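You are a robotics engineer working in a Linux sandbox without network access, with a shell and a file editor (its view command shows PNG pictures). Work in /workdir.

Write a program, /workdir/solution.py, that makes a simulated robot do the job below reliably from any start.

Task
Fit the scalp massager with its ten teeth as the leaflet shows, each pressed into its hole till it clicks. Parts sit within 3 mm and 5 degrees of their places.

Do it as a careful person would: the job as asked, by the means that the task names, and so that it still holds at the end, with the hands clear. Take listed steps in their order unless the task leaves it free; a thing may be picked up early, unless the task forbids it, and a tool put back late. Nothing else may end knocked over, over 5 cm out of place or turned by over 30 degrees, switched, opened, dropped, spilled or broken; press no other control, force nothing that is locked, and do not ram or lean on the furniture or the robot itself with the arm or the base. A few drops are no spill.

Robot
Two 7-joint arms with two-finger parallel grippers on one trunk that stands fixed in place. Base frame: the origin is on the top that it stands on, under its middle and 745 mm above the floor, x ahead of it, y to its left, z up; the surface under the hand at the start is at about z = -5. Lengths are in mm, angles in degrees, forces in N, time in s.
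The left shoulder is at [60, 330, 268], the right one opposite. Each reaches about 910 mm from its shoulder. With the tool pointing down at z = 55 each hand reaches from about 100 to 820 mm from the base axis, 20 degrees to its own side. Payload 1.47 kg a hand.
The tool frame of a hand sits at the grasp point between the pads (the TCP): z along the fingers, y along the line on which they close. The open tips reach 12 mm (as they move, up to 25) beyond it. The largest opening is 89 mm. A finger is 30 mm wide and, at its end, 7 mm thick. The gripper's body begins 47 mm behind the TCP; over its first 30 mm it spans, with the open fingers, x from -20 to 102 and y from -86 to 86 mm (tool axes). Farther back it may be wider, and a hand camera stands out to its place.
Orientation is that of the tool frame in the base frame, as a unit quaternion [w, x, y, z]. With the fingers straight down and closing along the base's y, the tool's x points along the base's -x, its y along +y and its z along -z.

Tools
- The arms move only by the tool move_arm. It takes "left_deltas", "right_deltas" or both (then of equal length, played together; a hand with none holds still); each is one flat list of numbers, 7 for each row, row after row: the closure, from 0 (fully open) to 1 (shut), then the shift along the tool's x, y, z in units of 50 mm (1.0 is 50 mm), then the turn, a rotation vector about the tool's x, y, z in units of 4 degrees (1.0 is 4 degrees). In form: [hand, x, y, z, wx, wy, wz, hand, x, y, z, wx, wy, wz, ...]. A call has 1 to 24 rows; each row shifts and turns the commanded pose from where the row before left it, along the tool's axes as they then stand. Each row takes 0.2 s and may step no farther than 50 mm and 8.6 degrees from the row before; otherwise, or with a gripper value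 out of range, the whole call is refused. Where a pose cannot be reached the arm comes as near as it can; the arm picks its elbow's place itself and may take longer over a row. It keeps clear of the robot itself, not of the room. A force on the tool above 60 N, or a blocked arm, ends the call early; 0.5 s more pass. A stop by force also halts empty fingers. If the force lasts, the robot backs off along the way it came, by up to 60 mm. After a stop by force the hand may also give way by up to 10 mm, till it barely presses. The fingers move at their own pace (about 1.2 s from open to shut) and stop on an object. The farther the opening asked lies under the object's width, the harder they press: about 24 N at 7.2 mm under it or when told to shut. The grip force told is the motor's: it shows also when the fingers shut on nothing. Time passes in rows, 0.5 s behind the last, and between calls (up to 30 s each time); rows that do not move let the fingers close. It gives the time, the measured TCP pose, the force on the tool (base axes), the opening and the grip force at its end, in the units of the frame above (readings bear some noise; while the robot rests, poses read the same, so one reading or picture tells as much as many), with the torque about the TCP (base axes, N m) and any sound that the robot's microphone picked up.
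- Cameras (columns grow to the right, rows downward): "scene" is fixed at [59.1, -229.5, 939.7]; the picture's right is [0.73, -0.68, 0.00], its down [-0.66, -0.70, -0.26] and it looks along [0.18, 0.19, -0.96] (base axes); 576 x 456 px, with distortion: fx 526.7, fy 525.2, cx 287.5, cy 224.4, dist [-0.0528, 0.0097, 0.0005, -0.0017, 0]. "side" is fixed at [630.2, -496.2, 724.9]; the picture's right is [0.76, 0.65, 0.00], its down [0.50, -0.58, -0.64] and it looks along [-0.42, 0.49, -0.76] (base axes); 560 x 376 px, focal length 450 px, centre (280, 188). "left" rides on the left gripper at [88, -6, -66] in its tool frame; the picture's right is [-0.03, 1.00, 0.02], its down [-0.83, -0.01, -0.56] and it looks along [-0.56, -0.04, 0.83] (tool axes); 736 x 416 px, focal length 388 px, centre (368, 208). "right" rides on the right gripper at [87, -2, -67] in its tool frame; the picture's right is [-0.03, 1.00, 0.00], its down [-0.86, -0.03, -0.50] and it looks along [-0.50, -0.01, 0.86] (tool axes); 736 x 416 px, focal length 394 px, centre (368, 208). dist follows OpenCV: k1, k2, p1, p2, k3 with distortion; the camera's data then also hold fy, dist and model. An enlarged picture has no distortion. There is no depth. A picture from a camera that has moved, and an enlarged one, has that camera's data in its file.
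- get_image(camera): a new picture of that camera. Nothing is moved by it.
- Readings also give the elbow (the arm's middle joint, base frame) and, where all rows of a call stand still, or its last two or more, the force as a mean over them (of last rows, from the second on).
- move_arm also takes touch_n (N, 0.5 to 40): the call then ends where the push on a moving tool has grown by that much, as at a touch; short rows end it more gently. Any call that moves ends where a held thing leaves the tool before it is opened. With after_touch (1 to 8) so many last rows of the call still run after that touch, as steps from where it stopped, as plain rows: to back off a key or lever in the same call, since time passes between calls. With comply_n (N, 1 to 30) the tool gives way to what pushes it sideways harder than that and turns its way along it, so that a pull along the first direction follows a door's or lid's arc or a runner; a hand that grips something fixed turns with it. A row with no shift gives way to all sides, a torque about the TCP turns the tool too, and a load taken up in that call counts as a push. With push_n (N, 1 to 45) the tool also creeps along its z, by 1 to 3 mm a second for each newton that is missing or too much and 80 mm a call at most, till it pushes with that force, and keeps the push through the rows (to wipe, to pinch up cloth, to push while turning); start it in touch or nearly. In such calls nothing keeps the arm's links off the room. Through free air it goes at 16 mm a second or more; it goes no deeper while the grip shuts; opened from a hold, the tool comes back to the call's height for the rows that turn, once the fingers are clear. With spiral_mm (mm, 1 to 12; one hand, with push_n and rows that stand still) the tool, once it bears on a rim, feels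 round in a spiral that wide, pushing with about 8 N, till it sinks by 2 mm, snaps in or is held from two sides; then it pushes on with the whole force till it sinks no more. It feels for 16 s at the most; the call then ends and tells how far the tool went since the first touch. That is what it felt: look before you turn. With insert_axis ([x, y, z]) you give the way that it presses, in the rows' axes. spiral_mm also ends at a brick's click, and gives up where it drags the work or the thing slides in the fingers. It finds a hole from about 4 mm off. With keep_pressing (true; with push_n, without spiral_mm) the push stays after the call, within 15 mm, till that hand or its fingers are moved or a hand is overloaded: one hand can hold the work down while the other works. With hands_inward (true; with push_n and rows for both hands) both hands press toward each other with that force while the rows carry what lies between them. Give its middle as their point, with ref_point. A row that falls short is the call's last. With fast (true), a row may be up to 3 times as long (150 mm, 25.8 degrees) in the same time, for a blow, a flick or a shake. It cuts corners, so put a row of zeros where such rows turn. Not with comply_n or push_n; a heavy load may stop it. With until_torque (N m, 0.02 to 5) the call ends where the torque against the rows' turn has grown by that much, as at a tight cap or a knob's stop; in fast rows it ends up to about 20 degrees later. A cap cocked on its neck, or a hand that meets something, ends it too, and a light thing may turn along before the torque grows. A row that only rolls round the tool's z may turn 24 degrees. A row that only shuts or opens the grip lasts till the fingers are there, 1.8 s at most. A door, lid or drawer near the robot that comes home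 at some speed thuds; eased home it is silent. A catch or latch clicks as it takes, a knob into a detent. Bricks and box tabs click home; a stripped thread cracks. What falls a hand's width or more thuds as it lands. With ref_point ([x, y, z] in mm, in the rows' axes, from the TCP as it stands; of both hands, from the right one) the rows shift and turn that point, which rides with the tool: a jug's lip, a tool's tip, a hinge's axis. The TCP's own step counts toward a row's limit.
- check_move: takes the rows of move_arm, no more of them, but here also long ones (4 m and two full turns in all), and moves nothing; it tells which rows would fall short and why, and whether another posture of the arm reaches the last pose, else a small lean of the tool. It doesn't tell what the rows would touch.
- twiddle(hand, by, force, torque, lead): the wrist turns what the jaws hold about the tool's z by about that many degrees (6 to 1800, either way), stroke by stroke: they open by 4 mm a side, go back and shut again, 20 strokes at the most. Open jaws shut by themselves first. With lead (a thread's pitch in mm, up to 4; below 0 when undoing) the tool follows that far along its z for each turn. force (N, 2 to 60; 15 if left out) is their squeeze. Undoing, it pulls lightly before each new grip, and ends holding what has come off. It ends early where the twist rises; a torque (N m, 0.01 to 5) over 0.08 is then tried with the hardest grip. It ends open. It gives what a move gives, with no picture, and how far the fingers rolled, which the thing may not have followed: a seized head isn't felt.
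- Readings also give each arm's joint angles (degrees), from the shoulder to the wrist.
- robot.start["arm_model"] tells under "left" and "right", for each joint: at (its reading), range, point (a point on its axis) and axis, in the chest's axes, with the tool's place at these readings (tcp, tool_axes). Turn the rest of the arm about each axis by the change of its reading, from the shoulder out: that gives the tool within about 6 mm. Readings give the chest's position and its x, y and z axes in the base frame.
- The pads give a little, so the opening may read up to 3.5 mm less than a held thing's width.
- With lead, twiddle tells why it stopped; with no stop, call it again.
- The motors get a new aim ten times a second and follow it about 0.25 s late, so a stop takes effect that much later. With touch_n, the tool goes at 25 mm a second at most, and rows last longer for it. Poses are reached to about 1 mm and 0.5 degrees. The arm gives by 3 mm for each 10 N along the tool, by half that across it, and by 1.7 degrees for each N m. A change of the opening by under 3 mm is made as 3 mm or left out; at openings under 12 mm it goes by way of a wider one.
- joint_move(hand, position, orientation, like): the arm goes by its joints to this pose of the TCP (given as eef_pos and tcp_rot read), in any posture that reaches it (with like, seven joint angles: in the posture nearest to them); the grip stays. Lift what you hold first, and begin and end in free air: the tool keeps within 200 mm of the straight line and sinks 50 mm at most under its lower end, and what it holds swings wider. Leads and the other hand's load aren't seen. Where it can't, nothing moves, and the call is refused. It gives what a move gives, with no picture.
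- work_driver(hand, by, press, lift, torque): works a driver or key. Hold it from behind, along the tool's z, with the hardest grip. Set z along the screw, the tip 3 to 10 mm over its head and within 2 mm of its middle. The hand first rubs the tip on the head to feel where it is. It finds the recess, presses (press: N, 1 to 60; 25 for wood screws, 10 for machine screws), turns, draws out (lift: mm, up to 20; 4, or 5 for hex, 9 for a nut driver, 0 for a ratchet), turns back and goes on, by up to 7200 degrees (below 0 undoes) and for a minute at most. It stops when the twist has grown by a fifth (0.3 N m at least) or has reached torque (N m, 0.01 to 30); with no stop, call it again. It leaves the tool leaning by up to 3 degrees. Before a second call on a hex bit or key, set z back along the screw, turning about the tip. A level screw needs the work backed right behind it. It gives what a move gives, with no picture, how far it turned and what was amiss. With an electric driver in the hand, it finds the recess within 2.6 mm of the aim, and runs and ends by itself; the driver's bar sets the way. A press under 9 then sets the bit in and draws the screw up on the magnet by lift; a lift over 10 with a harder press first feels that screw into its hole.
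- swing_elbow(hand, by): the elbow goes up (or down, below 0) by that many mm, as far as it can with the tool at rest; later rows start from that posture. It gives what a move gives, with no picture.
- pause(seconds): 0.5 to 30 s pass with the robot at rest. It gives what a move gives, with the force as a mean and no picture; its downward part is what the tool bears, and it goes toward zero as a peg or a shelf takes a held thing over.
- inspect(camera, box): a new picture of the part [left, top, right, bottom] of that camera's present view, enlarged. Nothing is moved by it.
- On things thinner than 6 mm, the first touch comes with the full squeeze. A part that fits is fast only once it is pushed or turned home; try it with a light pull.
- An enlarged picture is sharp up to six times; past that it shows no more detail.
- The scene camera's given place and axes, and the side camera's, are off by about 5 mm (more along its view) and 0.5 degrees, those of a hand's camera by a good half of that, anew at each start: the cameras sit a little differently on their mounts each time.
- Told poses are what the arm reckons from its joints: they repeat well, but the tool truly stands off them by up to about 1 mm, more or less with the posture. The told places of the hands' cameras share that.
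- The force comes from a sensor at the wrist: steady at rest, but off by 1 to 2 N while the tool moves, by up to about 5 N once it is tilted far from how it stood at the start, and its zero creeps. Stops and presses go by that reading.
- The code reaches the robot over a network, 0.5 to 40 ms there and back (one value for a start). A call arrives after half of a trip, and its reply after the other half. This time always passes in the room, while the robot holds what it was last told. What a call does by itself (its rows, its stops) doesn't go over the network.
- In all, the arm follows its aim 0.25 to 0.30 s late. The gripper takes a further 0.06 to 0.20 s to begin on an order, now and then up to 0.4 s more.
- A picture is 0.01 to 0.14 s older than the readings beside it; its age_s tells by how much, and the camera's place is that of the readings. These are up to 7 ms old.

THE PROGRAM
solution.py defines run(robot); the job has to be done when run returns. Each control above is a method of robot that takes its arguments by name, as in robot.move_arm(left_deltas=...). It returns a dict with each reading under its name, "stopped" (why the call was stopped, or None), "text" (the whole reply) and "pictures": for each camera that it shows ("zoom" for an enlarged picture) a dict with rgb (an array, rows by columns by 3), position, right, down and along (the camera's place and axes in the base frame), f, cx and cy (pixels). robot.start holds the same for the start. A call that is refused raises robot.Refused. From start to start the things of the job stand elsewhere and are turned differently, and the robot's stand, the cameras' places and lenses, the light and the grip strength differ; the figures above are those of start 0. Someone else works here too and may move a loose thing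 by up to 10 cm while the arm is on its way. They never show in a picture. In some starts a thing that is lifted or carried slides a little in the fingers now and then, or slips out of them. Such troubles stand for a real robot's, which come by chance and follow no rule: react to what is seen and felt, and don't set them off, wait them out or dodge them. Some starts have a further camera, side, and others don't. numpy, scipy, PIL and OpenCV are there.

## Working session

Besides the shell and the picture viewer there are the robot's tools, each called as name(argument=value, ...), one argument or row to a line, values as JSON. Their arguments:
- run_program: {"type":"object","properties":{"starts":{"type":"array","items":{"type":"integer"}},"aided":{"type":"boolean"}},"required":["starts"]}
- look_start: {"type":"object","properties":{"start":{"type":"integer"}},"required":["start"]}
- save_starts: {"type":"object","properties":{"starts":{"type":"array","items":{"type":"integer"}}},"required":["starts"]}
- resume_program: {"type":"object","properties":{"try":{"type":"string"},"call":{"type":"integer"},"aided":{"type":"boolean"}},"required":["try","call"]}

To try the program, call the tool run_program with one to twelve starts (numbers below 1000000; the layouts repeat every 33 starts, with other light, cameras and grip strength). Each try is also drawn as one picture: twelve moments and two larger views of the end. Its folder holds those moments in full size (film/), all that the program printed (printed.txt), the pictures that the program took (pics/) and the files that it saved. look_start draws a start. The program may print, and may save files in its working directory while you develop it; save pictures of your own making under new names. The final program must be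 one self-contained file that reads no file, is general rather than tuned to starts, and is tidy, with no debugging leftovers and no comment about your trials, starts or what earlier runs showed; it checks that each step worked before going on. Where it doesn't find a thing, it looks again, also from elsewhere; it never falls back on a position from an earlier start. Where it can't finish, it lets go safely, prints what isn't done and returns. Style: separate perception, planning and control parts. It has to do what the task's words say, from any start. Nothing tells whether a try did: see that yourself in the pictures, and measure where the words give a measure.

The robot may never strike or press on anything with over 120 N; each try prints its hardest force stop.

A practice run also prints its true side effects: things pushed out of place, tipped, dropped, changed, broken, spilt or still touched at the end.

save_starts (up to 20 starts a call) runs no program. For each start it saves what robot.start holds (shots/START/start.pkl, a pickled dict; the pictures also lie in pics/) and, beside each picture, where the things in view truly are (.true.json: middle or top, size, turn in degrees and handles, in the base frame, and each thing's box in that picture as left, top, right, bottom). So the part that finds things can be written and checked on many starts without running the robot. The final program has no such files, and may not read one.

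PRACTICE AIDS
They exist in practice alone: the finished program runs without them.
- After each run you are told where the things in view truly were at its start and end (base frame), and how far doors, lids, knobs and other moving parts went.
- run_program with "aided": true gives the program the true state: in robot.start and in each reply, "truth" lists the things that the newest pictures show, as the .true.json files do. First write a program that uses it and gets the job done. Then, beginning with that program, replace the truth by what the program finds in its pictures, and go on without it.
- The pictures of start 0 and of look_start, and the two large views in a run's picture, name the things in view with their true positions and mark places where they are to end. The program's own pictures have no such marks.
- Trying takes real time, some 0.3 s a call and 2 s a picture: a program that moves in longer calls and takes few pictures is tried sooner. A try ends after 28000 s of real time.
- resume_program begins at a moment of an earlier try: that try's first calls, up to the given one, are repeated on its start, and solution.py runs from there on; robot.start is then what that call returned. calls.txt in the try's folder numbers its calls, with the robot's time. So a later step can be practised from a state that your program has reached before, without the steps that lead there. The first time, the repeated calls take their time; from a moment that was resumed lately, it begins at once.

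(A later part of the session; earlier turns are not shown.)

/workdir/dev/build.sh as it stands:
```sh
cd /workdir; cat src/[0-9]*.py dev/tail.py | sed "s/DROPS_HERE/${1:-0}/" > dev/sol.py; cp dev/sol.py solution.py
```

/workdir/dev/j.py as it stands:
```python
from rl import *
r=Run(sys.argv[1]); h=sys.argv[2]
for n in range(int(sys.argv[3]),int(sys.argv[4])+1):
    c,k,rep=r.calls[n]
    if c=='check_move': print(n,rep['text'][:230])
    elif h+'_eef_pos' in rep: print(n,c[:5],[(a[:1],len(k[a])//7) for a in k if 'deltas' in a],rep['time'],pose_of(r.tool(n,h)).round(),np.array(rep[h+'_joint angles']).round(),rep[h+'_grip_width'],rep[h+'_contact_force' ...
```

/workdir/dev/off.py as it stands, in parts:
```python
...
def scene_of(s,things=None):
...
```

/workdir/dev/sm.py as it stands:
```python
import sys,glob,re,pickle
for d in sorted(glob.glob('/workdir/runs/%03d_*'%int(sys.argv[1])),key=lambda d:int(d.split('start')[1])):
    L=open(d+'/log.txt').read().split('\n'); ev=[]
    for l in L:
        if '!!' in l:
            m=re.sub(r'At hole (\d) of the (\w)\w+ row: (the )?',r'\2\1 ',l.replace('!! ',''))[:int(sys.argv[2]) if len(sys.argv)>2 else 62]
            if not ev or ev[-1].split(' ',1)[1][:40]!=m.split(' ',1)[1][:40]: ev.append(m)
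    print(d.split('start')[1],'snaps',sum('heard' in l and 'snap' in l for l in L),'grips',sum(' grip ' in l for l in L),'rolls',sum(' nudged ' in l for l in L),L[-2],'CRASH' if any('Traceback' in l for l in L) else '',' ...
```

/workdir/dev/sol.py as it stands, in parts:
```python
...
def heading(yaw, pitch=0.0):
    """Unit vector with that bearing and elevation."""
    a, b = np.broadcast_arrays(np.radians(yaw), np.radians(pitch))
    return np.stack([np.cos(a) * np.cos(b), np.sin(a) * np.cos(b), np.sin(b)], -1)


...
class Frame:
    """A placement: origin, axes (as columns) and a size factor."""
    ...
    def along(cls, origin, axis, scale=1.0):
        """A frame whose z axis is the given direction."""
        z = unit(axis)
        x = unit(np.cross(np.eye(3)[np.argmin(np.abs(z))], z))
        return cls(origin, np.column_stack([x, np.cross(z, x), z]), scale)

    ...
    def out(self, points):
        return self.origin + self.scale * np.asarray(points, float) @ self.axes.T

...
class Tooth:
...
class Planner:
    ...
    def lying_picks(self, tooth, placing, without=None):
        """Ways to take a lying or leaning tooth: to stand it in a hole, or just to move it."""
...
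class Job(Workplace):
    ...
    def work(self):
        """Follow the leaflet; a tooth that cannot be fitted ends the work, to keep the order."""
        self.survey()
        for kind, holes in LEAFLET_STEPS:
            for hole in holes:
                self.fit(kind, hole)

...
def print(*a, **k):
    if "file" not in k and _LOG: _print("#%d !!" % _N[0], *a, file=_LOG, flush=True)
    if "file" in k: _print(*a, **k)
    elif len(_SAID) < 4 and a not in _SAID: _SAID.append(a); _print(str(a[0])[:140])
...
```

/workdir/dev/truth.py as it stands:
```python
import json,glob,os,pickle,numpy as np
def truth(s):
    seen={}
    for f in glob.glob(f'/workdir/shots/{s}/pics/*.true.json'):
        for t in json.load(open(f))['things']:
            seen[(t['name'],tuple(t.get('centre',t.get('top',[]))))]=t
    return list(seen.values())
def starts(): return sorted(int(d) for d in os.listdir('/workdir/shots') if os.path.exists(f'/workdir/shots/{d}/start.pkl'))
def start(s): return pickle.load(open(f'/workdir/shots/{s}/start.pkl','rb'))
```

```bash
cd /workdir/dev && cat > t17.py <<'E'
from off import *
sc,P,st=scene_of(83)
print(sc.massager.frame.origin, sc.massager.frame.yaw, sc.leaflet.origin)
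for spot in ([0,-110,0],[-100,-100,0],[100,-100,0]):
  for yaw in (40,160,280):
    for pitch in (12,30):
        p=sc.work.out(spot); p[2]=sc.table+4
        t=Tooth('long',Frame.along(p,heading(yaw,pitch),sc.scale))
        sc.loose=[t]
        t0=time.time()
        picks=P.lying_picks(t,partial(P.insertion_cost,holder=sc.massager,hole=('far',1)))
        print(p,yaw,pitch,len(picks),[(min([p.cost for p in picks if p.upright==u]+[99])).__round__(1) for u in (True,False)],round(time.time()-t0,1))
E
python t17.py
```

```text
[172.5  61.   13.7] -100.0 [308.1  -1.7  -5.7]
[64.  78.9 -1.7] 40 12 212 [np.float64(2.7), np.float64(5.0)] 1.2
[64.  78.9 -1.7] 40 30 246 [np.float64(1.2), np.float64(4.9)] 4.1
[64.  78.9 -1.7] 160 12 6 [np.float64(4.3), 99] 0.7
[64.  78.9 -1.7] 160 30 61 [np.float64(4.2), np.float64(6.7)] 2.1
[64.  78.9 -1.7] 280 12 0 [99, 99] 0.4
[64.  78.9 -1.7] 280 30 0 [99, 99] 0.5
[ 90.1 175.9  -1.7] 40 12 401 [np.float64(3.7), np.float64(5.7)] 1.1
[ 90.1 175.9  -1.7] 40 30 630 [np.float64(2.4), np.float64(5.6)] 2.9
[ 90.1 175.9  -1.7] 160 12 286 [np.float64(4.7), np.float64(5.9)] 1.4
[ 90.1 175.9  -1.7] 160 30 694 [np.float64(4.5), np.float64(5.4)] 5.3
[ 90.1 175.9  -1.7] 280 12 358 [99, np.float64(5.2)] 0.8
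[ 90.1 175.9  -1.7] 280 30 252 [np.float64(1.8), np.float64(5.2)] 2.5
[ 57.6 -21.4  -1.7] 40 12 12 [np.float64(3.7), np.float64(5.9)] 0.6
[ 57.6 -21.4  -1.7] 40 30 60 [np.float64(1.0), 99] 1.8
[ 57.6 -21.4  -1.7] 160 12 0 [99, 99] 0.4
[ 57.6 -21.4  -1.7] 160 30 0 [99, 99] 0.4
[ 57.6 -21.4  -1.7] 280 12 29 [99, np.float64(5.8)] 0.5
[ 57.6 -21.4  -1.7] 280 30 29 [np.float64(2.4), 99] 2.0
```

```bash
cd /workdir && sh dev/build.sh && python -c "import ast;ast.parse(open('solution.py').read())"
```

```text
(no output)
```

run_program(
  starts=[0,4,11,16,17,18,19,20],
  aided=true,
)

```text
start 0: the program ran to its end; ended at 1031 s after 709 calls; force stops 0; side effects: none; picture: runs/018_start0/film.png
truly, at the start (base frame, mm): long wooden tooth middle [328.0, -315.0, 33.0], turned 98.0 degrees; medium wooden tooth middle [231.0, -302.0, 29.0], turned -104.0 degrees; short wooden tooth middle [192.0, 67.0, 0.0], turned 173.0 degrees; medium wooden tooth middle [317.0, 120.0, 29.0], turned -27.0 degrees; long wooden tooth middle [268.0, 116.0, 33.0], turned -114.0 degrees; long wooden tooth middle [298.0, -352.0, 33.0], turned 164.0 degrees; medium wooden tooth middle [296.0, 78.0, 29.0], turned 138.0 degrees; short wooden tooth middle [373.0, 80.0, 0.0], turned -172.0 degrees; medium wooden tooth middle [280.0, -308.0, 29.0], turned -13.0 degrees; long wooden tooth middle [250.0, -345.0, 33.0], turned -121.0 degrees; leaflet middle [541.0, -190.0, 121.0], turned -99.0 degrees; tooth rack middle [270.0, 96.0, 4.0], turned -85.0 degrees; wooden massager back middle [311.0, -116.0, 7.0], turned -91.0 degrees; tooth rack middle [277.0, -328.0, 4.0], turned -98.0 degrees; green rubber mat middle [311.0, -117.0, -3.0], turned -91.0 degrees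; muslin middle [270.0, 385.0, 16.0], its own corners [[353.0, 337.0, -5.0], [319.0, 447.0, -4.0], [216.0, 433.0, -5.0], [246.0, 257.0, -5.0]], 21% lying open
truly, at the end (base frame, mm): long wooden tooth middle [325.0, -113.0, 34.0], turned 15.0 degrees; medium wooden tooth middle [301.0, -83.0, 30.0], turned 148.0 degrees; short wooden tooth middle [302.0, -64.0, 26.0], turned 72.0 degrees; medium wooden tooth middle [327.0, -55.0, 30.0], turned 45.0 degrees; long wooden tooth middle [328.0, -36.0, 34.0], turned 39.0 degrees; long wooden tooth middle [303.0, -26.0, 34.0], turned -108.0 degrees; medium wooden tooth middle [326.0, -94.0, 30.0], turned 105.0 degrees; short wooden tooth middle [327.0, -75.0, 26.0], turned 43.0 degrees; medium wooden tooth middle [302.0, -45.0, 30.0], turned 60.0 degrees; long wooden tooth middle [270.0, -141.0, 4.0], turned -154.0 degrees; wooden massager back middle [312.0, -116.0, 7.0], turned -92.0 degrees; green rubber mat middle [311.0, -117.0, -3.0], turned -91.0 degrees; leaflet middle [541.0, -190.0, 121.0], turned -99.0 degrees; tooth rack middle [270.0, 96.0, 4.0], turned -85.0 degrees; tooth rack middle [277.0, -328.0, 4.0], turned -98.0 degrees; muslin middle [270.0, 385.0, 16.0], its own corners [[353.0, 337.0, -5.0], [319.0, 447.0, -4.0], [216.0, 433.0, -5.0], [246.0, 257.0, -5.0]], 21% lying open
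At hole 5 of the near row: the right arm was stopped on its way (stopped in row 18 (right hand): the held thing left the tool; the commanded
At hole 5 of the near row: the tooth slipped out of the fingers.
Giving up: hole 5 of the near row could not be fitted.
Not done: long tooth in hole 5 of the near row

start 4: the program ran to its end; ended at 876 s after 326 calls; force stops 0; side effects: none; picture: runs/018_start4/film.png
truly, at the start (base frame, mm): long wooden tooth middle [232.0, 310.0, 29.0], turned 83.0 degrees; medium wooden tooth middle [261.0, -87.0, 25.0], turned 15.0 degrees; short wooden tooth middle [211.0, 378.0, -3.0], turned -12.0 degrees; medium wooden tooth middle [270.0, -42.0, 25.0], turned 85.0 degrees; long wooden tooth middle [206.0, 348.0, 29.0], turned 84.0 degrees; long wooden tooth middle [253.0, 351.0, 29.0], turned -95.0 degrees; medium wooden tooth middle [181.0, -74.0, 25.0], turned -7.0 degrees; short wooden tooth middle [278.0, 348.0, -3.0], turned 84.0 degrees; medium wooden tooth middle [217.0, -103.0, 25.0], turned -135.0 degrees; long wooden tooth middle [226.0, -58.0, 29.0], turned 9.0 degrees; small steel beaker middle [95.0, 737.0, 19.0], turned -57.0 degrees; orange rice basket middle [0.0, 718.0, 12.0], turned -141.0 degrees; leaflet middle [492.0, 99.0, 118.0], turned -75.0 degrees; teal soaking cup middle [101.0, 884.0, 16.0], turned -97.0 degrees; muslin middle [218.0, 619.0, 13.0], its own corners [[299.0, 569.0, -7.0], [269.0, 680.0, -6.0], [165.0, 669.0, -7.0], [190.0, 493.0, -7.0]], 21% lying open; yellow coarse sieve middle [-113.0, 800.0, 4.0], turned -120.0 degrees
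truly, at the end (base frame, mm): long wooden tooth middle [232.0, 310.0, 29.0], turned 83.0 degrees; medium wooden tooth middle [261.0, -87.0, 25.0], turned 15.0 degrees; short wooden tooth middle [215.0, 390.0, -3.0], turned 78.0 degrees; medium wooden tooth middle [270.0, -42.0, 25.0], turned 85.0 degrees; long wooden tooth middle [206.0, 348.0, 29.0], turned 84.0 degrees; long wooden tooth middle [253.0, 351.0, 29.0], turned -95.0 degrees; medium wooden tooth middle [181.0, -74.0, 25.0], turned -7.0 degrees; short wooden tooth middle [363.0, 357.0, -3.0], turned -162.0 degrees; medium wooden tooth middle [217.0, -103.0, 25.0], turned -135.0 degrees; long wooden tooth middle [226.0, -58.0, 29.0], turned 9.0 degrees; tooth rack middle [207.0, 328.0, 2.0], turned -86.0 degrees; leaflet middle [492.0, 99.0, 118.0], turned -75.0 degrees; muslin middle [218.0, 619.0, 13.0], its own corners [[299.0, 569.0, -7.0], [269.0, 680.0, -6.0], [165.0, 669.0, -7.0], [190.0, 493.0, -7.0]], 21% lying open; tooth rack middle [232.0, -77.0, 2.0], turned -70.0 degrees; wooden massager back middle [210.0, 129.0, 4.0], turned -86.0 degrees; green rubber mat middle [210.0, 128.0, -6.0], turned -86.0 degrees
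Giving up: hole 3 of the far row could not be fitted.
Not done: short tooth in hole 3 of the far row; short tooth in hole 3 of the near row; medium tooth in hole 2 of the far row; medium tooth i

start 11: the program ran to its end; ended at 594 s after 441 calls; force stops 0; side effects: none; picture: runs/018_start11/film.png
truly, at the start (base frame, mm): long wooden tooth middle [309.0, -366.0, 32.0], turned -180.0 degrees; medium wooden tooth middle [250.0, 104.0, 27.0], turned -156.0 degrees; short wooden tooth middle [178.0, 36.0, -3.0], turned -140.0 degrees; medium wooden tooth middle [286.0, -322.0, 27.0], turned 60.0 degrees; long wooden tooth middle [349.0, 87.0, 32.0], turned -26.0 degrees; long wooden tooth middle [317.0, 50.0, 32.0], turned -118.0 degrees; medium wooden tooth middle [337.0, -325.0, 27.0], turned -5.0 degrees; short wooden tooth middle [216.0, 122.0, -3.0], turned -110.0 degrees; medium wooden tooth middle [299.0, 95.0, 27.0], turned -124.0 degrees; long wooden tooth middle [268.0, 58.0, 32.0], turned 168.0 degrees; leaflet middle [527.0, -123.0, 132.0], turned -104.0 degrees; tooth rack middle [285.0, -343.0, 2.0], turned -93.0 degrees; tooth rack middle [296.0, 75.0, 2.0], turned -99.0 degrees; wooden massager back middle [308.0, -123.0, 5.0], turned -95.0 degrees; green rubber mat middle [308.0, -124.0, -6.0], turned -95.0 degrees
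truly, at the end (base frame, mm): long wooden tooth middle [296.0, -108.0, 33.0], turned 145.0 degrees; medium wooden tooth middle [323.0, -100.0, 29.0], turned 168.0 degrees; short wooden tooth middle [324.0, -80.0, 24.0], turned 100.0 degrees; medium wooden tooth middle [297.0, -88.0, 29.0], turned 145.0 degrees; long wooden tooth middle [328.0, -41.0, 33.0], turned 43.0 degrees; long wooden tooth middle [321.0, -120.0, 33.0], turned -49.0 degrees; medium wooden tooth middle [301.0, -48.0, 29.0], turned 20.0 degrees; short wooden tooth middle [299.0, -68.0, 24.0], turned 176.0 degrees; medium wooden tooth middle [326.0, -61.0, 29.0], turned 68.0 degrees; long wooden tooth middle [302.0, -29.0, 33.0], turned -122.0 degrees; wooden massager back middle [308.0, -123.0, 5.0], turned -95.0 degrees; green rubber mat middle [308.0, -124.0, -6.0], turned -95.0 degrees; leaflet middle [527.0, -123.0, 132.0], turned -104.0 degrees; tooth rack middle [297.0, 75.0, 2.0], turned -100.0 degrees; tooth rack middle [285.0, -343.0, 2.0], turned -93.0 degrees; muslin middle [314.0, 362.0, 13.0], its own corners [[392.0, 307.0, -7.0], [368.0, 420.0, -6.0], [264.0, 415.0, -7.0], [278.0, 238.0, -7.0]], 21% lying open
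At hole 3 of the far row: the fingers did not get the loose tooth.
All ten teeth have clicked home.

start 16: the program ran to its end; ended at 660 s after 363 calls; force stops 0; side effects: none; picture: runs/018_start16/film.png
truly, at the start (base frame, mm): long wooden tooth middle [276.0, 14.0, 25.0], turned 73.0 degrees; medium wooden tooth middle [192.0, 384.0, 22.0], turned 88.0 degrees; short wooden tooth middle [166.0, 337.0, -5.0], turned -160.0 degrees; medium wooden tooth middle [320.0, 5.0, 22.0], turned 70.0 degrees; long wooden tooth middle [211.0, 423.0, 25.0], turned -47.0 degrees; long wooden tooth middle [291.0, -27.0, 25.0], turned -26.0 degrees; medium wooden tooth middle [256.0, 426.0, 22.0], turned 173.0 degrees; medium wooden tooth middle [236.0, 387.0, 22.0], turned 153.0 degrees; long wooden tooth middle [247.0, -19.0, 25.0], turned 39.0 degrees; leaflet middle [460.0, 249.0, 115.0], turned -72.0 degrees; orange rice basket middle [15.0, 783.0, 11.0], turned -118.0 degrees; small steel beaker middle [100.0, 815.0, 18.0], turned -48.0 degrees; muslin middle [197.0, 682.0, 11.0], its own corners [[282.0, 637.0, -9.0], [243.0, 746.0, -8.0], [140.0, 728.0, -9.0], [178.0, 553.0, -9.0]], 21% lying open; tooth rack middle [273.0, -5.0, -1.0], turned -101.0 degrees; yellow coarse sieve middle [-106.0, 767.0, 2.0], turned -26.0 degrees; wooden massager back middle [246.0, 201.0, 2.0], turned -94.0 degrees
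truly, at the end (base frame, mm): long wooden tooth middle [276.0, 14.0, 25.0], turned 73.0 degrees; medium wooden tooth middle [190.0, 416.0, 22.0], turned 86.0 degrees; short wooden tooth middle [178.0, 294.0, -5.0], turned -69.0 degrees; long wooden tooth middle [210.0, 455.0, 25.0], turned -46.0 degrees; long wooden tooth middle [291.0, -27.0, 25.0], turned -26.0 degrees; medium wooden tooth middle [255.0, 455.0, 22.0], turned 171.0 degrees; medium wooden tooth middle [234.0, 417.0, 22.0], turned 151.0 degrees; long wooden tooth middle [247.0, -19.0, 25.0], turned 39.0 degrees; tooth rack middle [211.0, 436.0, -1.0], turned -88.0 degrees; wooden massager back middle [246.0, 201.0, 2.0], turned -94.0 degrees; green rubber mat middle [246.0, 200.0, -8.0], turned -94.0 degrees; leaflet middle [460.0, 249.0, 115.0], turned -72.0 degrees; muslin middle [197.0, 682.0, 11.0], its own corners [[282.0, 637.0, -9.0], [243.0, 746.0, -8.0], [140.0, 728.0, -9.0], [178.0, 553.0, -9.0]], 21% lying open; tooth rack middle [273.0, -5.0, -1.0], turned -101.0 degrees
Giving up: hole 3 of the far row could not be fitted.
Not done: short tooth in hole 3 of the far row; short tooth in hole 3 of the near row; medium tooth in hole 2 of the far row; medium tooth i

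start 17: the program ran to its end; ended at 807 s after 879 calls; force stops 0; side effects: none; picture: runs/018_start17/film.png
truly, at the start (base frame, mm): long wooden tooth middle [173.0, -108.0, 30.0], turned 43.0 degrees; medium wooden tooth middle [174.0, 322.0, 26.0], turned -21.0 degrees; short wooden tooth middle [275.0, 331.0, -1.0], turned 80.0 degrees; medium wooden tooth middle [188.0, 279.0, 26.0], turned 8.0 degrees; long wooden tooth middle [219.0, 312.0, 30.0], turned -138.0 degrees; long wooden tooth middle [234.0, 269.0, 30.0], turned -57.0 degrees; medium wooden tooth middle [143.0, -143.0, 26.0], turned -90.0 degrees; short wooden tooth middle [154.0, 347.0, -1.0], turned -17.0 degrees; medium wooden tooth middle [127.0, -100.0, 26.0], turned -118.0 degrees; long wooden tooth middle [265.0, 302.0, 30.0], turned 117.0 degrees; leaflet middle [410.0, -7.0, 135.0], turned -93.0 degrees; small steel beaker middle [255.0, 734.0, 19.0], turned -123.0 degrees; muslin middle [306.0, 570.0, 15.0], its own corners [[370.0, 499.0, -6.0], [372.0, 614.0, -5.0], [269.0, 632.0, -6.0], [244.0, 456.0, -6.0]], 21% lying open; orange rice basket middle [130.0, 727.0, 13.0], turned -68.0 degrees; teal soaking cup middle [231.0, 845.0, 17.0], turned -45.0 degrees; yellow coarse sieve middle [94.0, 812.0, 7.0], turned -97.0 degrees
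truly, at the end (base frame, mm): long wooden tooth middle [173.0, -108.0, 30.0], turned 43.0 degrees; medium wooden tooth middle [207.0, 326.0, 26.0], turned -23.0 degrees; short wooden tooth middle [190.0, 102.0, 24.0], turned -25.0 degrees; medium wooden tooth middle [221.0, 284.0, 26.0], turned 6.0 degrees; long wooden tooth middle [253.0, 316.0, 30.0], turned -140.0 degrees; long wooden tooth middle [266.0, 273.0, 30.0], turned -59.0 degrees; medium wooden tooth middle [143.0, -143.0, 26.0], turned -90.0 degrees; short wooden tooth middle [189.0, 337.0, -1.0], turned -17.0 degrees; medium wooden tooth middle [127.0, -100.0, 26.0], turned -118.0 degrees; long wooden tooth middle [299.0, 305.0, 30.0], turned 116.0 degrees; tooth rack middle [249.0, 297.0, 3.0], turned -104.0 degrees; leaflet middle [410.0, -7.0, 135.0], turned -93.0 degrees; muslin middle [306.0, 570.0, 15.0], its own corners [[370.0, 499.0, -6.0], [372.0, 614.0, -5.0], [269.0, 632.0, -6.0], [244.0, 456.0, -6.0]], 21% lying open; wooden massager back middle [171.0, 64.0, 6.0], turned -100.0 degrees; green rubber mat middle [172.0, 63.0, -4.0], turned -101.0 degrees; orange rice basket middle [130.0, 727.0, 13.0], turned -68.0 degrees
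At hole 3 of the near row: the left arm fell short of its goal.
Giving up: hole 3 of the near row could not be fitted.
Not done: short tooth in hole 3 of the near row; medium tooth in hole 2 of the far row; medium tooth in hole 4 of the far row; medium tooth

start 18: the program ran to its end; ended at 493 s after 287 calls; force stops 0; side effects: none; picture: runs/018_start18/film.png
truly, at the start (base frame, mm): long wooden tooth middle [178.0, -106.0, 30.0], turned -24.0 degrees; medium wooden tooth middle [199.0, 374.0, 26.0], turned 67.0 degrees; short wooden tooth middle [241.0, 413.0, -4.0], turned -114.0 degrees; medium wooden tooth middle [270.0, 322.0, 26.0], turned 80.0 degrees; long wooden tooth middle [164.0, -58.0, 30.0], turned -38.0 degrees; long wooden tooth middle [300.0, 362.0, 30.0], turned 147.0 degrees; medium wooden tooth middle [213.0, -71.0, 26.0], turned 131.0 degrees; short wooden tooth middle [192.0, 303.0, -4.0], turned 173.0 degrees; medium wooden tooth middle [219.0, 329.0, 26.0], turned -176.0 degrees; long wooden tooth middle [250.0, 368.0, 30.0], turned 149.0 degrees; leaflet middle [458.0, 12.0, 131.0], turned -83.0 degrees; orange rice basket middle [184.0, 777.0, 11.0], turned -65.0 degrees; yellow coarse sieve middle [82.0, 872.0, 3.0], turned -118.0 degrees; small steel beaker middle [293.0, 774.0, 18.0], turned -106.0 degrees; wooden massager back middle [212.0, 146.0, 3.0], turned -101.0 degrees; green rubber mat middle [212.0, 145.0, -7.0], turned -101.0 degrees
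truly, at the end (base frame, mm): long wooden tooth middle [178.0, -106.0, 30.0], turned -24.0 degrees; medium wooden tooth middle [173.0, 359.0, 26.0], turned 67.0 degrees; short wooden tooth middle [232.0, 185.0, 23.0], turned -70.0 degrees; medium wooden tooth middle [244.0, 307.0, 26.0], turned 80.0 degrees; long wooden tooth middle [164.0, -58.0, 30.0], turned -38.0 degrees; long wooden tooth middle [274.0, 346.0, 30.0], turned 147.0 degrees; medium wooden tooth middle [213.0, -71.0, 26.0], turned 131.0 degrees; short wooden tooth middle [186.0, 287.0, -4.0], turned -99.0 degrees; medium wooden tooth middle [192.0, 312.0, 26.0], turned -177.0 degrees; long wooden tooth middle [223.0, 352.0, 30.0], turned 149.0 degrees; leaflet middle [458.0, 12.0, 131.0], turned -83.0 degrees; wooden massager back middle [211.0, 143.0, 3.0], turned -100.0 degrees; green rubber mat middle [211.0, 142.0, -7.0], turned -100.0 degrees; tooth rack middle [159.0, -79.0, 1.0], turned -105.0 degrees; yellow coarse sieve middle [82.0, 872.0, 3.0], turned -118.0 degrees; tooth rack middle [221.0, 331.0, 1.0], turned -97.0 degrees
At hole 3 of the near row: the loose tooth is not where it was.
At hole 3 of the near row: no short tooth is in reach.
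Giving up: hole 3 of the near row could not be fitted.
Not done: short tooth in hole 3 of the near row; medium tooth in hole 2 of the far row; medium tooth in hole 4 of the far row; medium tooth

start 19: the program ran to its end; ended at 932 s after 399 calls; force stops 0; side effects: none; picture: runs/018_start19/film.png
truly, at the start (base frame, mm): long wooden tooth middle [176.0, -104.0, 26.0], turned -121.0 degrees; medium wooden tooth middle [325.0, 323.0, 23.0], turned 70.0 degrees; short wooden tooth middle [209.0, 263.0, -4.0], turned -68.0 degrees; medium wooden tooth middle [263.0, -79.0, 23.0], turned 7.0 degrees; long wooden tooth middle [280.0, 325.0, 26.0], turned -166.0 degrees; long wooden tooth middle [252.0, -121.0, 26.0], turned -177.0 degrees; medium wooden tooth middle [301.0, 287.0, 23.0], turned -5.0 degrees; short wooden tooth middle [201.0, 334.0, -4.0], turned -99.0 degrees; medium wooden tooth middle [220.0, -91.0, 23.0], turned -22.0 degrees; long wooden tooth middle [208.0, -134.0, 26.0], turned -94.0 degrees; leaflet middle [482.0, -27.0, 117.0], turned -100.0 degrees; wooden massager back middle [279.0, 106.0, 2.0], turned -92.0 degrees; green rubber mat middle [279.0, 105.0, -7.0], turned -92.0 degrees; muslin middle [326.0, 590.0, 12.0], its own corners [[399.0, 529.0, -8.0], [385.0, 643.0, -7.0], [281.0, 647.0, -8.0], [280.0, 469.0, -8.0]], 21% lying open; tooth rack middle [225.0, -109.0, 0.0], turned -74.0 degrees; tooth rack middle [279.0, 307.0, 0.0], turned -92.0 degrees
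truly, at the end (base frame, mm): long wooden tooth middle [176.0, -104.0, 26.0], turned -121.0 degrees; medium wooden tooth middle [355.0, 334.0, 23.0], turned 70.0 degrees; short wooden tooth middle [292.0, 145.0, 20.0], turned -62.0 degrees; medium wooden tooth middle [263.0, -79.0, 23.0], turned 7.0 degrees; long wooden tooth middle [309.0, 336.0, 26.0], turned -166.0 degrees; long wooden tooth middle [252.0, -121.0, 26.0], turned -177.0 degrees; medium wooden tooth middle [329.0, 298.0, 23.0], turned -6.0 degrees; short wooden tooth middle [209.0, 335.0, -4.0], turned -9.0 degrees; medium wooden tooth middle [220.0, -91.0, 23.0], turned -22.0 degrees; long wooden tooth middle [208.0, -134.0, 26.0], turned -94.0 degrees; tooth rack middle [308.0, 317.0, 0.0], turned -93.0 degrees; leaflet middle [482.0, -27.0, 117.0], turned -100.0 degrees; muslin middle [326.0, 590.0, 12.0], its own corners [[399.0, 529.0, -8.0], [385.0, 643.0, -7.0], [281.0, 647.0, -8.0], [280.0, 469.0, -8.0]], 21% lying open; wooden massager back middle [279.0, 106.0, 2.0], turned -92.0 degrees; green rubber mat middle [279.0, 105.0, -7.0], turned -92.0 degrees; tooth rack middle [225.0, -109.0, 0.0], turned -74.0 degrees
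At hole 3 of the near row: the right arm fell short of its goal.
At hole 3 of the near row: the loose tooth is not where it was.
Giving up: hole 3 of the near row could not be fitted.
Not done: short tooth in hole 3 of the near row; medium tooth in hole 2 of the far row; medium tooth in hole 4 of the far row; medium tooth

start 20: the program ran to its end; ended at 416 s after 200 calls; force stops 0; side effects: none; picture: runs/018_start20/film.png
truly, at the start (base frame, mm): long wooden tooth middle [297.0, 32.0, 36.0], turned 41.0 degrees; medium wooden tooth middle [331.0, -379.0, 32.0], turned 8.0 degrees; short wooden tooth middle [318.0, 76.0, 28.0], turned 4.0 degrees; medium wooden tooth middle [219.0, 65.0, 32.0], turned -2.0 degrees; long wooden tooth middle [268.0, 70.0, 36.0], turned -98.0 degrees; long wooden tooth middle [380.0, -371.0, 36.0], turned -142.0 degrees; medium wooden tooth middle [349.0, -334.0, 32.0], turned 70.0 degrees; short wooden tooth middle [179.0, 45.0, 2.0], turned -81.0 degrees; medium wooden tooth middle [398.0, -326.0, 32.0], turned -69.0 degrees; long wooden tooth middle [300.0, -342.0, 36.0], turned 138.0 degrees; leaflet middle [537.0, -239.0, 127.0], turned -78.0 degrees; tooth rack middle [352.0, -355.0, 7.0], turned -81.0 degrees; tooth rack middle [270.0, 50.0, 7.0], turned -84.0 degrees; green rubber mat middle [311.0, -156.0, -1.0], turned -79.0 degrees; wooden massager back middle [310.0, -155.0, 10.0], turned -79.0 degrees
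truly, at the end (base frame, mm): long wooden tooth middle [324.0, 47.0, 36.0], turned 40.0 degrees; medium wooden tooth middle [331.0, -379.0, 32.0], turned 8.0 degrees; short wooden tooth middle [288.0, -106.0, 29.0], turned -29.0 degrees; medium wooden tooth middle [246.0, 79.0, 32.0], turned -2.0 degrees; long wooden tooth middle [295.0, 84.0, 36.0], turned -98.0 degrees; long wooden tooth middle [380.0, -371.0, 36.0], turned -142.0 degrees; medium wooden tooth middle [349.0, -334.0, 32.0], turned 70.0 degrees; short wooden tooth middle [315.0, -110.0, 29.0], turned 117.0 degrees; medium wooden tooth middle [398.0, -326.0, 32.0], turned -69.0 degrees; long wooden tooth middle [300.0, -342.0, 36.0], turned 138.0 degrees; muslin middle [257.0, 333.0, 18.0], its own corners [[344.0, 293.0, -2.0], [299.0, 399.0, -1.0], [198.0, 375.0, -2.0], [244.0, 203.0, -2.0]], 21% lying open; leaflet middle [537.0, -239.0, 127.0], turned -78.0 degrees; tooth rack middle [352.0, -355.0, 7.0], turned -81.0 degrees; small steel beaker middle [189.0, 486.0, 23.0], turned -139.0 degrees; tooth rack middle [298.0, 64.0, 7.0], turned -84.0 degrees; teal soaking cup middle [108.0, 523.0, 19.0], turned -103.0 degrees
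Not done: medium tooth in hole 2 of the far row; medium tooth in hole 4 of the far row; medium tooth in hole 2 of the near row; medium tooth
CRASH SystemExit('DEV missing medium')
```

```bash
cd /workdir && python dev/sm.py 18; grep -v "fingers\|  F " runs/018_start4/log.txt | cut -c1-190 | sed -n 12,90p
```

```text
0 snaps 9 grips 11 rolls 12 #709 real 1044.6 cpu 126.8  | #357 n5 right arm was stopped on its way (stopped in row 18 (r | #357 n5 tooth slipped out of the fingers. | #707 Giving up: hole 5 of the near row could not be fitted. | #709 Not done: long tooth in hole 5 of the near row
4 snaps 0 grips 0 rolls 9 #326 real 1133.8 cpu 342.1  | #324 Giving up: hole 3 of the far row could not be fitted. | #326 Not done: short tooth in hole 3 of the far row; short too
11 snaps 10 grips 11 rolls 0 #441 real 605.8 cpu 52.7  | #61 f3 fingers did not get the loose tooth. | #441 All ten teeth have clicked home.
16 snaps 0 grips 1 rolls 13 #363 real 862.3 cpu 210.4  | #360 Giving up: hole 3 of the far row could not be fitted. | #363 Not done: short tooth in hole 3 of the far row; short too
17 snaps 1 grips 3 rolls 6 #831 real 1112.7 cpu 265.3  | #227 n3 left arm fell short of its goal. | #824 Giving up: hole 3 of the near row could not be fitted. | #831 Not done: short tooth in hole 3 of the near row; medium t
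18 snaps 1 grips 3 rolls 2 #287 real 727.4 cpu 182.3  | #212 n3 loose tooth is not where it was. | #223 n3 no short tooth is in reach. | #287 Giving up: hole 3 of the near row could not be fitted. | #287 Not done: short tooth in hole 3 of the near row; medium t
19 snaps 1 grips 2 rolls 18 #399 real 1276.0 cpu 445.2  | #82 n3 right arm fell short of its goal. | #148 n3 loose tooth is not where it was. | #397 Giving up: hole 3 of the near row could not be fitted. | #399 Not done: short tooth in hole 3 of the near row; medium t
20 snaps 2 grips 4 rolls 0 #200 real 726.3 cpu 243.8 CRASH | #200 Not done: medium tooth in hole 2 of the far row; medium t
#24 rack [232.7 -77.7 10.7] [medium long medium medium medium] [0.887 0.817] [1.5 1.5 1.5 1.5 1.5] [7.4 2.2]
#24 option Option left 0.713 [242.6 314.2 188.3 180.0 0 15.0] None  
#28 rack [208.2 328.0 10.7] [None long long None long] [0.776 0.967 0.864] [1.18 1.5 1.5 1.3 1.5] [7.0 2.3]
#28 option Option left 0.613 [216.3 338.0 223.9 300.0 13.0 7.5] None  
#31 posture left 23.7 3.0 1.3 [0.4 -0.2 -0.2] 1.3
#33 candidate short 0.962 [213.2 378.0 -3.1] 172.5
#33 candidate short 0.863 [280.7 348.0 -3.1] 90.0
#33 candidate short 0.525 [283.2 360.5 -3.1] 67.5
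#33 candidate short 0.485 [225.7 375.5 -3.1] 150.0
#34 confirm [[213.4 377.6 -2.9] -12.4 0.835 148]
#35 confirm [[280.2 348.0 -2.9] 84.2 0.844 138]
#35 option Nudge left 8.3 [290.8 361.0 24.9 174.2 -39.8 4.1] 0  
#39 posture left -21.9 2.9 1.4 [0.2 -0.1 -0.1] 1.3
#41 posture left -28.3 5.4 0.502 [0.2 -0.3 -0.1] 1.4
#45 touch -1.3 [0.1 0 0.5]
#47 nudged -1.2 [8.3 -0.512 -1.7] [8.0 -0.814 0] [-0.1 1.3 3.1]
#50 option Nudge left 8.3 [290.8 361.0 24.9 174.2 -39.8 4.1] 0  
#55 touch -1.4 [0.2 0.1 0.3]
#57 nudged -1.2 [8.4 -0.112 -1.6] [8.0 -0.814 0] [0.1 0.3 2.2]
#60 option Nudge left 8.3 [290.8 361.0 24.9 174.2 -39.8 4.1] 0  
#65 touch -1.4 [0 0 0]
#67 nudged -1.2 [8.2 -0.212 -1.5] [8.0 -0.814 0] [0.1 1.6 2.6]
#70 option Nudge left 8.3 [290.8 361.0 24.9 174.2 -39.8 4.1] 0  
#75 touch -1.4 [0.5 0.3 0.2]
#77 nudged -1.2 [7.9 0.288 -1.5] [8.0 -0.814 0] [0 1.1 3.0]
#80 option Nudge left 8.3 [290.8 361.0 24.9 174.2 -39.8 4.1] 0  
#85 touch -1.6 [0 -0.1 0.5]
#87 nudged -1.2 [8.9 0.588 -1.5] [8.0 -0.814 0] [0.5 1.1 2.8]
#90 option Nudge left 8.3 [290.8 361.0 24.9 174.2 -39.8 4.1] 0  
#95 touch -2.9 [0.3 0.1 -0.2]
#97 nudged -1.2 [8.1 -0.612 -4.1] [8.0 -0.814 0] [0.2 0.5 -0.2]
#100 option Nudge left 8.3 [290.8 361.0 24.9 174.2 -39.8 4.1] 0  
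#105 touch -3.6 [0.1 -0.1 -0.4]
#108 option Nudge left 8.3 [290.8 361.0 24.9 -5.8 -39.8 4.1] 0  
#114 touch -4.0 [0.3 0.1 -0.3]
#117 option Nudge right 8.8 [287.6 349.4 27.0 -5.8 19.9 -2.0] 0  
#118 park left 8.7 0.886 [-175.0 737.1 240.0 420.0]
#121 posture left -43.5 1.09 43.6 [0.1 0.1 -0.1] 1.6
#123 posture left -47.0 0.75 47.0 [0.3 -0.1 -0.2] 1.7
#125 posture left -50.6 1.09 50.6 [0.3 -0.2 -0.2] 1.7
#127 posture left -54.3 0.69 54.3 [0.1 0.1 0] 1.8
#129 posture left -57.9 1.09 58.2 [0 -0.1 -0.2] 1.9
#131 posture left -58.6 1.14 37.6 [-0.1 -0.1 0] 1.9
#132 posture left -37.5 0.435 37.7 [-0.1 -0.1 -0.1] 1.4
#137 touch -2.6 [0.1 0 -0.8]
#139 nudged -1.2 [12.4 -0.909 -4.1] [11.9 -1.2 0] [-0.1 0 -0.8]
#142 option Nudge right 8.8 [287.6 349.4 27.0 -5.8 19.9 -2.0] 0  
#143 posture left -37.6 0.394 37.7 [0 0 0] 14.7
#148 touch -3.5 [0 0.1 -0.8]
#151 option Nudge right 8.9 [289.6 349.2 27.0 174.2 19.9 -2.0] 0  
#151 park left 2.7 0.857 [467.0 95.1 350.0 270.0]
#151   arms left
#151   arms left
#152   check left hand would fall short: row 12, 13, 14, 15, 16, 17, 18 (row 12: the arm would meet the other arm; short by 12.0 mm and 2.0 degrees; another postur
#152 park left 2.7 1.17 [420.0 28.0 350.0 200.0]
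#152   arms left
#152   arms left
#152   arms left
#158 touch -3.9 [0.1 0.3 -0.6]
#161 option Nudge left 9.0 [289.2 344.9 26.3 -5.8 29.8 -3.1] 0  
#161 park right 11.2 0 [420.0 -27.8 350.0 -200.0]
#171 touch -4.0 [0.2 -0.1 -0.1]
#174 option Nudge left 9.1 [289.6 349.2 27.0 174.2 19.9 -2.0] 0  
#177 posture left 6.2 0.445 0.254 [0 0.1 0] 1
#179 posture left 6.2 0.455 1.3 [0 0 0] 1
#181 posture left 5.9 0.422 1.4 [0 0 0.1] 0.9
#185 touch -3.2 [0.3 0 -0.3]
#188 option Nudge left 8.6 [290.0 352.6 27.0 -5.8 -19.9 2.0] 0  
#194 touch -3.3 [0 0 -0.2]
#197 option Nudge right 9.0 [288.1 353.8 26.9 174.2 9.9 -1.02] 0  
#197 park left 9.4 1.9 [-175.0 737.1 240.0 420.0]
#200 posture left -44.5 0.577 44.5 [0.3 -0.1 0.3] 1.7
#201 posture left -44.5 0.958 44.5 [0 0 0] 1.6
#206 touch -3.6 [0.2 0.3 -0.5]
#209 option Nudge left 8.6 [290.0 352.6 27.0 174.2 -19.9 2.0] 0  
#209 park right 8.2 0 [362.1 30.1 240.0 -190.0]
#213 posture left -44.6 1.04 44.6 [-0.1 0 0] 1.7
#219 touch -3.5 [0.4 0.4 -0.4]
#222 option Nudge right 9.0 [288.1 353.8 26.9 -5.8 9.9 -1.02] 0  
```

```bash
cd /workdir && grep -v "fingers\|  F \|posture\|guess\|candidate" runs/018_start20/log.txt | cut -c1-170 | sed -n 4,42p; echo; grep -v "fingers\|  F \|posture\|guess" runs/018_start18/log.txt | cut -c1-170 | awk -F'[# ]' '$2>=150 && $2<=225' | head -50; python - <<'E'
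import pickle
s=pickle.load(open('/workdir/shots/0/start.pkl','rb'))
print(s['arm_model']['left']['range'],s['arm_model']['right']['range'])
E
```

```text
#3 massager [310.0 -155.9 15.0] -79.2 1.05 [0.577 0.833]
#3 option Option left 0.193 [315.9 -94.2 97.8 30.0 -7.5 13.0] None  
#6 option Option left 0.831 [275.0 -94.9 115.7 150.0 0 0] None  
#9 measured [310.3 -155.1 17.8] -79.2 1.04 [0.574 0.869 0.694 0.945]
#11 option Option right 0.323 [339.5 -318.9 188.4 315.0 0 0] None  
#11 option Option right 0.455 [369.4 -323.6 188.4 255.0 0 0] None  
#11 option Option right 0.642 [377.9 -359.5 188.4 180.0 0 0] None  
#11 option Option right 0.792 [353.4 -377.2 188.4 120.0 0 0] None  
#11 option Option right 1.3 [304.9 -302.4 261.0 330.0 -7.5 -13.0] None  
#11 option Option right 1.4 [333.7 -458.4 170.5 255.0 29.0 -7.8] None  
#11 option Option left 1.5 [365.1 -305.0 186.6 255.0 -14.5 3.9] None  
#11 park right 7.4 0.364 [149.0 -574.4 350.0 -130.0]
#11 park right 7.4 0.381 [149.0 -574.4 240.0 -190.0]
#11 park right 7.4 0.126 [225.1 -615.9 350.0 -180.0]
#11 park right 7.4 0.627 [272.2 -582.9 350.0 -110.0]
#11   arms left
#11   arms left
#11   arms left
#11 option Option right 1.3 [400.7 -318.7 246.9 225.0 0 0] None  
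#11 option Option right 0.964 [325.8 -364.9 188.4 60.0 0 0] None  
#11 option Option right 1.3 [349.9 -283.4 261.0 285.0 -14.5 -3.9] None  
#11 option Option left 0.147 [314.6 29.0 169.9 165.0 0 0] None  
#15 rack [270.5 49.9 16.8] [medium long short None long] [0.858 0.86 0.875] [1.5 1.5 1.3 1.3 1.5] [7.0 2.2]
#15 option Option right 1.6 [399.6 -463.8 170.5 285.0 29.0 7.8] None  
#15 option Option right 1.5 [398.9 -400.5 246.9 150.0 0 0] None  
#15 option Option right 1.8 [317.0 -254.5 170.5 105.0 -29.0 -7.8] None  
#15 option Option left 1.9 [350.6 -364.3 176.1 105.0 -14.5 -3.9] None  
#15 park right 7.4 0.832 [149.0 -574.4 350.0 -130.0]
#15 park right 7.4 1.01 [149.0 -574.4 240.0 -190.0]
#15 park right 7.4 0.844 [225.1 -615.9 350.0 -120.0]
#15 park right 7.4 0.832 [149.0 -574.4 350.0 -190.0]
#15   arms left
#15   arms left
#15   arms left
#15 option Option right 1.8 [342.2 -420.8 261.0 90.0 15.0 -0] None  
#15 option Option right 1.7 [288.3 -447.2 170.5 225.0 21.2 -21.2] None  
#15 option Option right 1.4 [417.3 -317.6 175.4 225.0 -10.6 10.6] None  
#15 option Option right 1.6 [422.0 -358.7 261.0 195.0 -3.9 14.5] None  
#15 option Option right 2.0 [296.9 -376.1 261.0 30.0 7.5 -13.0] None  

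#156 sight [far 3] [231.8 187.4 11.6] [-1.9 0.327 -0.48] [0.22 0.96 0.458] 390
#158 top True [0.239 0.398 1.5]
#163   heard snap
#165 option Nudge left 9.0 [251.8 409.5 24.5 276.4 -3.3 29.8] 0  
#166 park right 3.2 0.13 [362.2 30.0 240.0 -190.0]
#173 touch -2.7 [-0.2 -0.9 0.2]
#175 nudged -1.2 [10.1 29.0 -3.8] [9.6 28.4 0] [-0.6 -0.5 0.4]
#179 confirm [[246.9 428.9 -5.3] 160.9 0.006 164]
#179 option Nudge left 9.0 [251.8 409.5 24.5 276.4 -3.3 29.8] 0  
#184 touch -3.2 [-0.5 -1 0.3]
#187 option Nudge left 9.0 [240.7 406.5 25.1 71.4 3.2 9.5] 0  
#193 touch -4.7 [-0.6 -0.5 0]
#196 option Drag left 9.2 [230.8 326.3 59.2 165.0 6.2 23.2] 24.0 [0 0 21.8] True
#202 sight 3 [218.3 328.2 9.9] [-3.9 -0.448 0.279] [0.855 0.792] 138
#205 grip 9.9 10.7 [-0.9 -0.7 0] [0.637 -0.179 0.03]
#206 dragged [-27.2 -16.3 0.1] [0.2 0.3 0]
#209 sight 3 [192.5 312.8 10.2] [1.4 0.899 0.302] [0.825 0.476] 133
#209 option Pick left 5.4 [245.3 412.2 18.3 161.4 6.4 19.0] 24.0 [8.2 0 22.1] False
#212 lying [[240.8 412.7 -5.2] 161.9 0.011 108]
#212 !! At hole 3 of the near row: the loose tooth is not where it was.
#212 option Nudge right 18.3 [157.7 303.5 38.6 532.1 16.9 12.8] 0  
#212 park left 10.7 3.8 [-174.9 737.0 240.0 300.0]
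#219 option Nudge right 20.5 [157.4 300.8 37.7 532.1 31.8 10.7] 0  
#223 stuck 
#223 !! At hole 3 of the near row: no short tooth is in reach.
#223 option Nudge right 18.3 [157.7 303.5 38.6 532.1 16.9 12.8] 0  
[[-175.0, 175.0], [-116.0, 118.0], [-175.0, 175.0], [-3.0, 181.0], [-175.0, 175.0], [-95.0, 178.0], [-175.0, 175.0]] [[-175.0, 175.0], [-116.0, 118.0], [-175.0, 175.0], [-3.0, 181.0], [-175.0, 175.0], [-95.0, 178.0], [-175.0, 175.0]]
```

```bash
cd /workdir && python dev/j.py 18_4 left 117 133; grep -v "fingers\|  F \|guess" runs/018_start17/log.txt | cut -c1-170 | awk -F'[# ]' '$2>=215 && $2<=228'; grep -v "fingers\|  F \|guess" runs/018_start19/log.txt | cut -c1-170 | awk -F'[# ]' '$2>=72 && $2<=83'
```

```text
117 move_ [('l', 4)] 274.7 [292. 361.  60.  -6. -40.   4.] [-17.  -5. -17. 158.  34.  60. 115.] 0.0 [0.4, 0.1, -0.1] 
118 move_ [('r', 1)] 289.8 [292. 361.  60.  -6. -40.   4.] [-17.  -4. -17. 158.  34.  60. 115.] 0.0 [0.3, 0.0, -0.5] 
119 every row is in reach
120 move_ [('l', 15)] 294.2 [ 57. 738. 191.  43. -11.   1.] [-46.  -1. -43. 123.  -2.  69. 134.] 0.0 [0.1, -0.1, -0.1] 
121 joint [] 295.8 [ 58. 738. 191.  43. -11.   1.] [-46.  -1. -43. 123.  -2.  69. 134.] 0.0 [0.0, -0.3, -0.5] 
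122 move_ [('l', 3)] 297.0 [  5. 750. 202.  47.  -8.   1.] [-50.  -1. -47. 121.  -3.  68. 132.] 0.0 [0.0, -0.2, -0.1] 
123 joint [] 298.7 [  5. 750. 202.  47.  -8.   1.] [-50.  -1. -47. 121.  -3.  68. 132.] 0.0 [0.4, -0.1, -0.3] 
124 move_ [('l', 3)] 299.9 [-51. 754. 213.  51.  -6.   1.] [-53.  -1. -50. 119.  -3.  67. 129.] 0.0 [0.5, 0.1, -0.4] 
125 joint [] 301.6 [-51. 754. 213.  51.  -6.   1.] [-53.  -1. -50. 119.  -3.  67. 129.] 0.0 [0.1, 0.2, -0.4] 
126 move_ [('l', 3)] 302.8 [-108.  751.  225.   55.   -4.    0.] [-57.  -0. -54. 117.  -2.  66. 125.] 0.0 [0.2, 0.2, -0.1] 
127 joint [] 304.6 [-108.  751.  225.   55.   -4.    0.] [-57.  -0. -54. 117.  -2.  66. 125.] 0.0 [0.2, 0.0, -0.3] 
128 move_ [('l', 3)] 305.8 [-166.  740.  236.   59.   -1.   -0.] [-61.   1. -58. 115.   0.  66. 120.] 0.0 [0.2, 0.1, -0.1] 
129 joint [] 307.7 [-166.  740.  236.   59.   -1.   -0.] [-61.   1. -58. 115.   0.  66. 120.] 0.0 [0.4, 0.1, -0.2] 
130 move_ [('l', 2)] 308.7 [-177.  737.  238.   60.   -1.   -0.] [-62.   1. -59. 115.   1.  66. 119.] 0.0 [0.2, 0.0, -0.5] 
131 joint [] 310.6 [-178.  737.  238.   60.   -1.   -0.] [-83.   1. -38. 115.   0.  66. 120.] 0.0 [0.1, 0.2, -0.1] 
132 joint [] 312.0 [-178.  737.  238.   60.   -1.   -0.] [-83.   1. -38. 115.   0.  66. 120.] 0.0 [0.3, -0.1, -0.4] 
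133 every row is in reach
#215   check left hand would fall short: row 11, 12, 13, 14 (row 11: the arm would meet the robot's body; short by 60.0 mm and 0.0 degrees; no clear posture reache
#216   check left hand would fall short: row 13, 14, 15, 16 (row 13: the arm would meet the robot's body; short by 50.0 mm and 0.0 degrees; no clear posture reache
#216 option Nudge left 11.2 [161.4 350.8 26.7 167.6 -39.1 8.6] 0  
#217   check left hand would fall short: row 6, 7, 8 (row 6: the arm would meet the robot's body; short by 15.0 mm and 0.0 degrees; another posture of the arm reac
#218   check left hand would fall short: row 7, 8, 9 (row 7: the arm would meet the robot's body; short by 15.0 mm and 0.0 degrees; another posture of the arm reac
#219   check left hand would fall short: row 8, 9, 10 (row 8: the arm would meet the robot's body; short by 5.0 mm and 0.0 degrees; another posture of the arm reac
#219 option Pick left 8.7 [155.0 352.4 23.4 70.6 -37.7 13.3] 24.0 [-12.1 0 21.8] False
#220   check left hand would fall short: row 12, 13, 14, 15 (row 12: the arm would meet the robot's body; short by 10.0 mm and 0.0 degrees; no clear posture reache
#221   check left hand would fall short: row 12, 13, 14, 15 (row 12: the arm would meet the robot's body; short by 10.0 mm and 0.0 degrees; no clear posture reache
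#222   check left hand would fall short: row 15, 16, 17 (row 15: the arm would meet the robot's body; short by 53.0 mm and 0.0 degrees; no clear posture reaches th
#222 option Nudge left 11.5 [163.4 350.4 26.7 167.6 -39.1 8.6] 0  
#224 elbow left -58.9 81.1
#226 elbow left -56.4 81.1
#227 !! At hole 3 of the near row: the left arm fell short of its goal.
#227 option Nudge left 11.6 [165.3 345.2 26.7 -37.4 -31.8 24.3] 0  
#228   check left hand would fall short: row 2, 3, 4, 5, 6, 7, 8, 9, 10 (row 2: the arm would meet the robot's body; short by 0.0 mm and 6.0 degrees; another postu
#72   check left hand would fall short: row 8, 9 (row 8: the arm would meet the robot's body; short by 7.0 mm and 0.0 degrees; no clear posture reaches the last p
#72 option Pick right 7.4 [200.5 331.1 20.3 -99.1 19.8 -3.1] 17.0 [-9.1 0 22.5] False
#72 park left 6.7 4.3 [-175.0 737.1 240.0 420.0]
#75 posture left -30.1 5.7 0.58 [0.3 -0.1 -0.1] 1.4
#77 posture left -23.0 0.795 23.0 [0.4 -0.1 0] 1.1
#81 lying [[202.2 333.0 -3.4] -99.1 0.829 135]
#82 !! At hole 3 of the near row: the right arm fell short of its goal.
#82 option Option left 0.799 [201.6 264.6 220.0 270.0 30.0 -0] None  
#82 park right 8.9 0 [467.0 -94.9 350.0 -150.0]
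```

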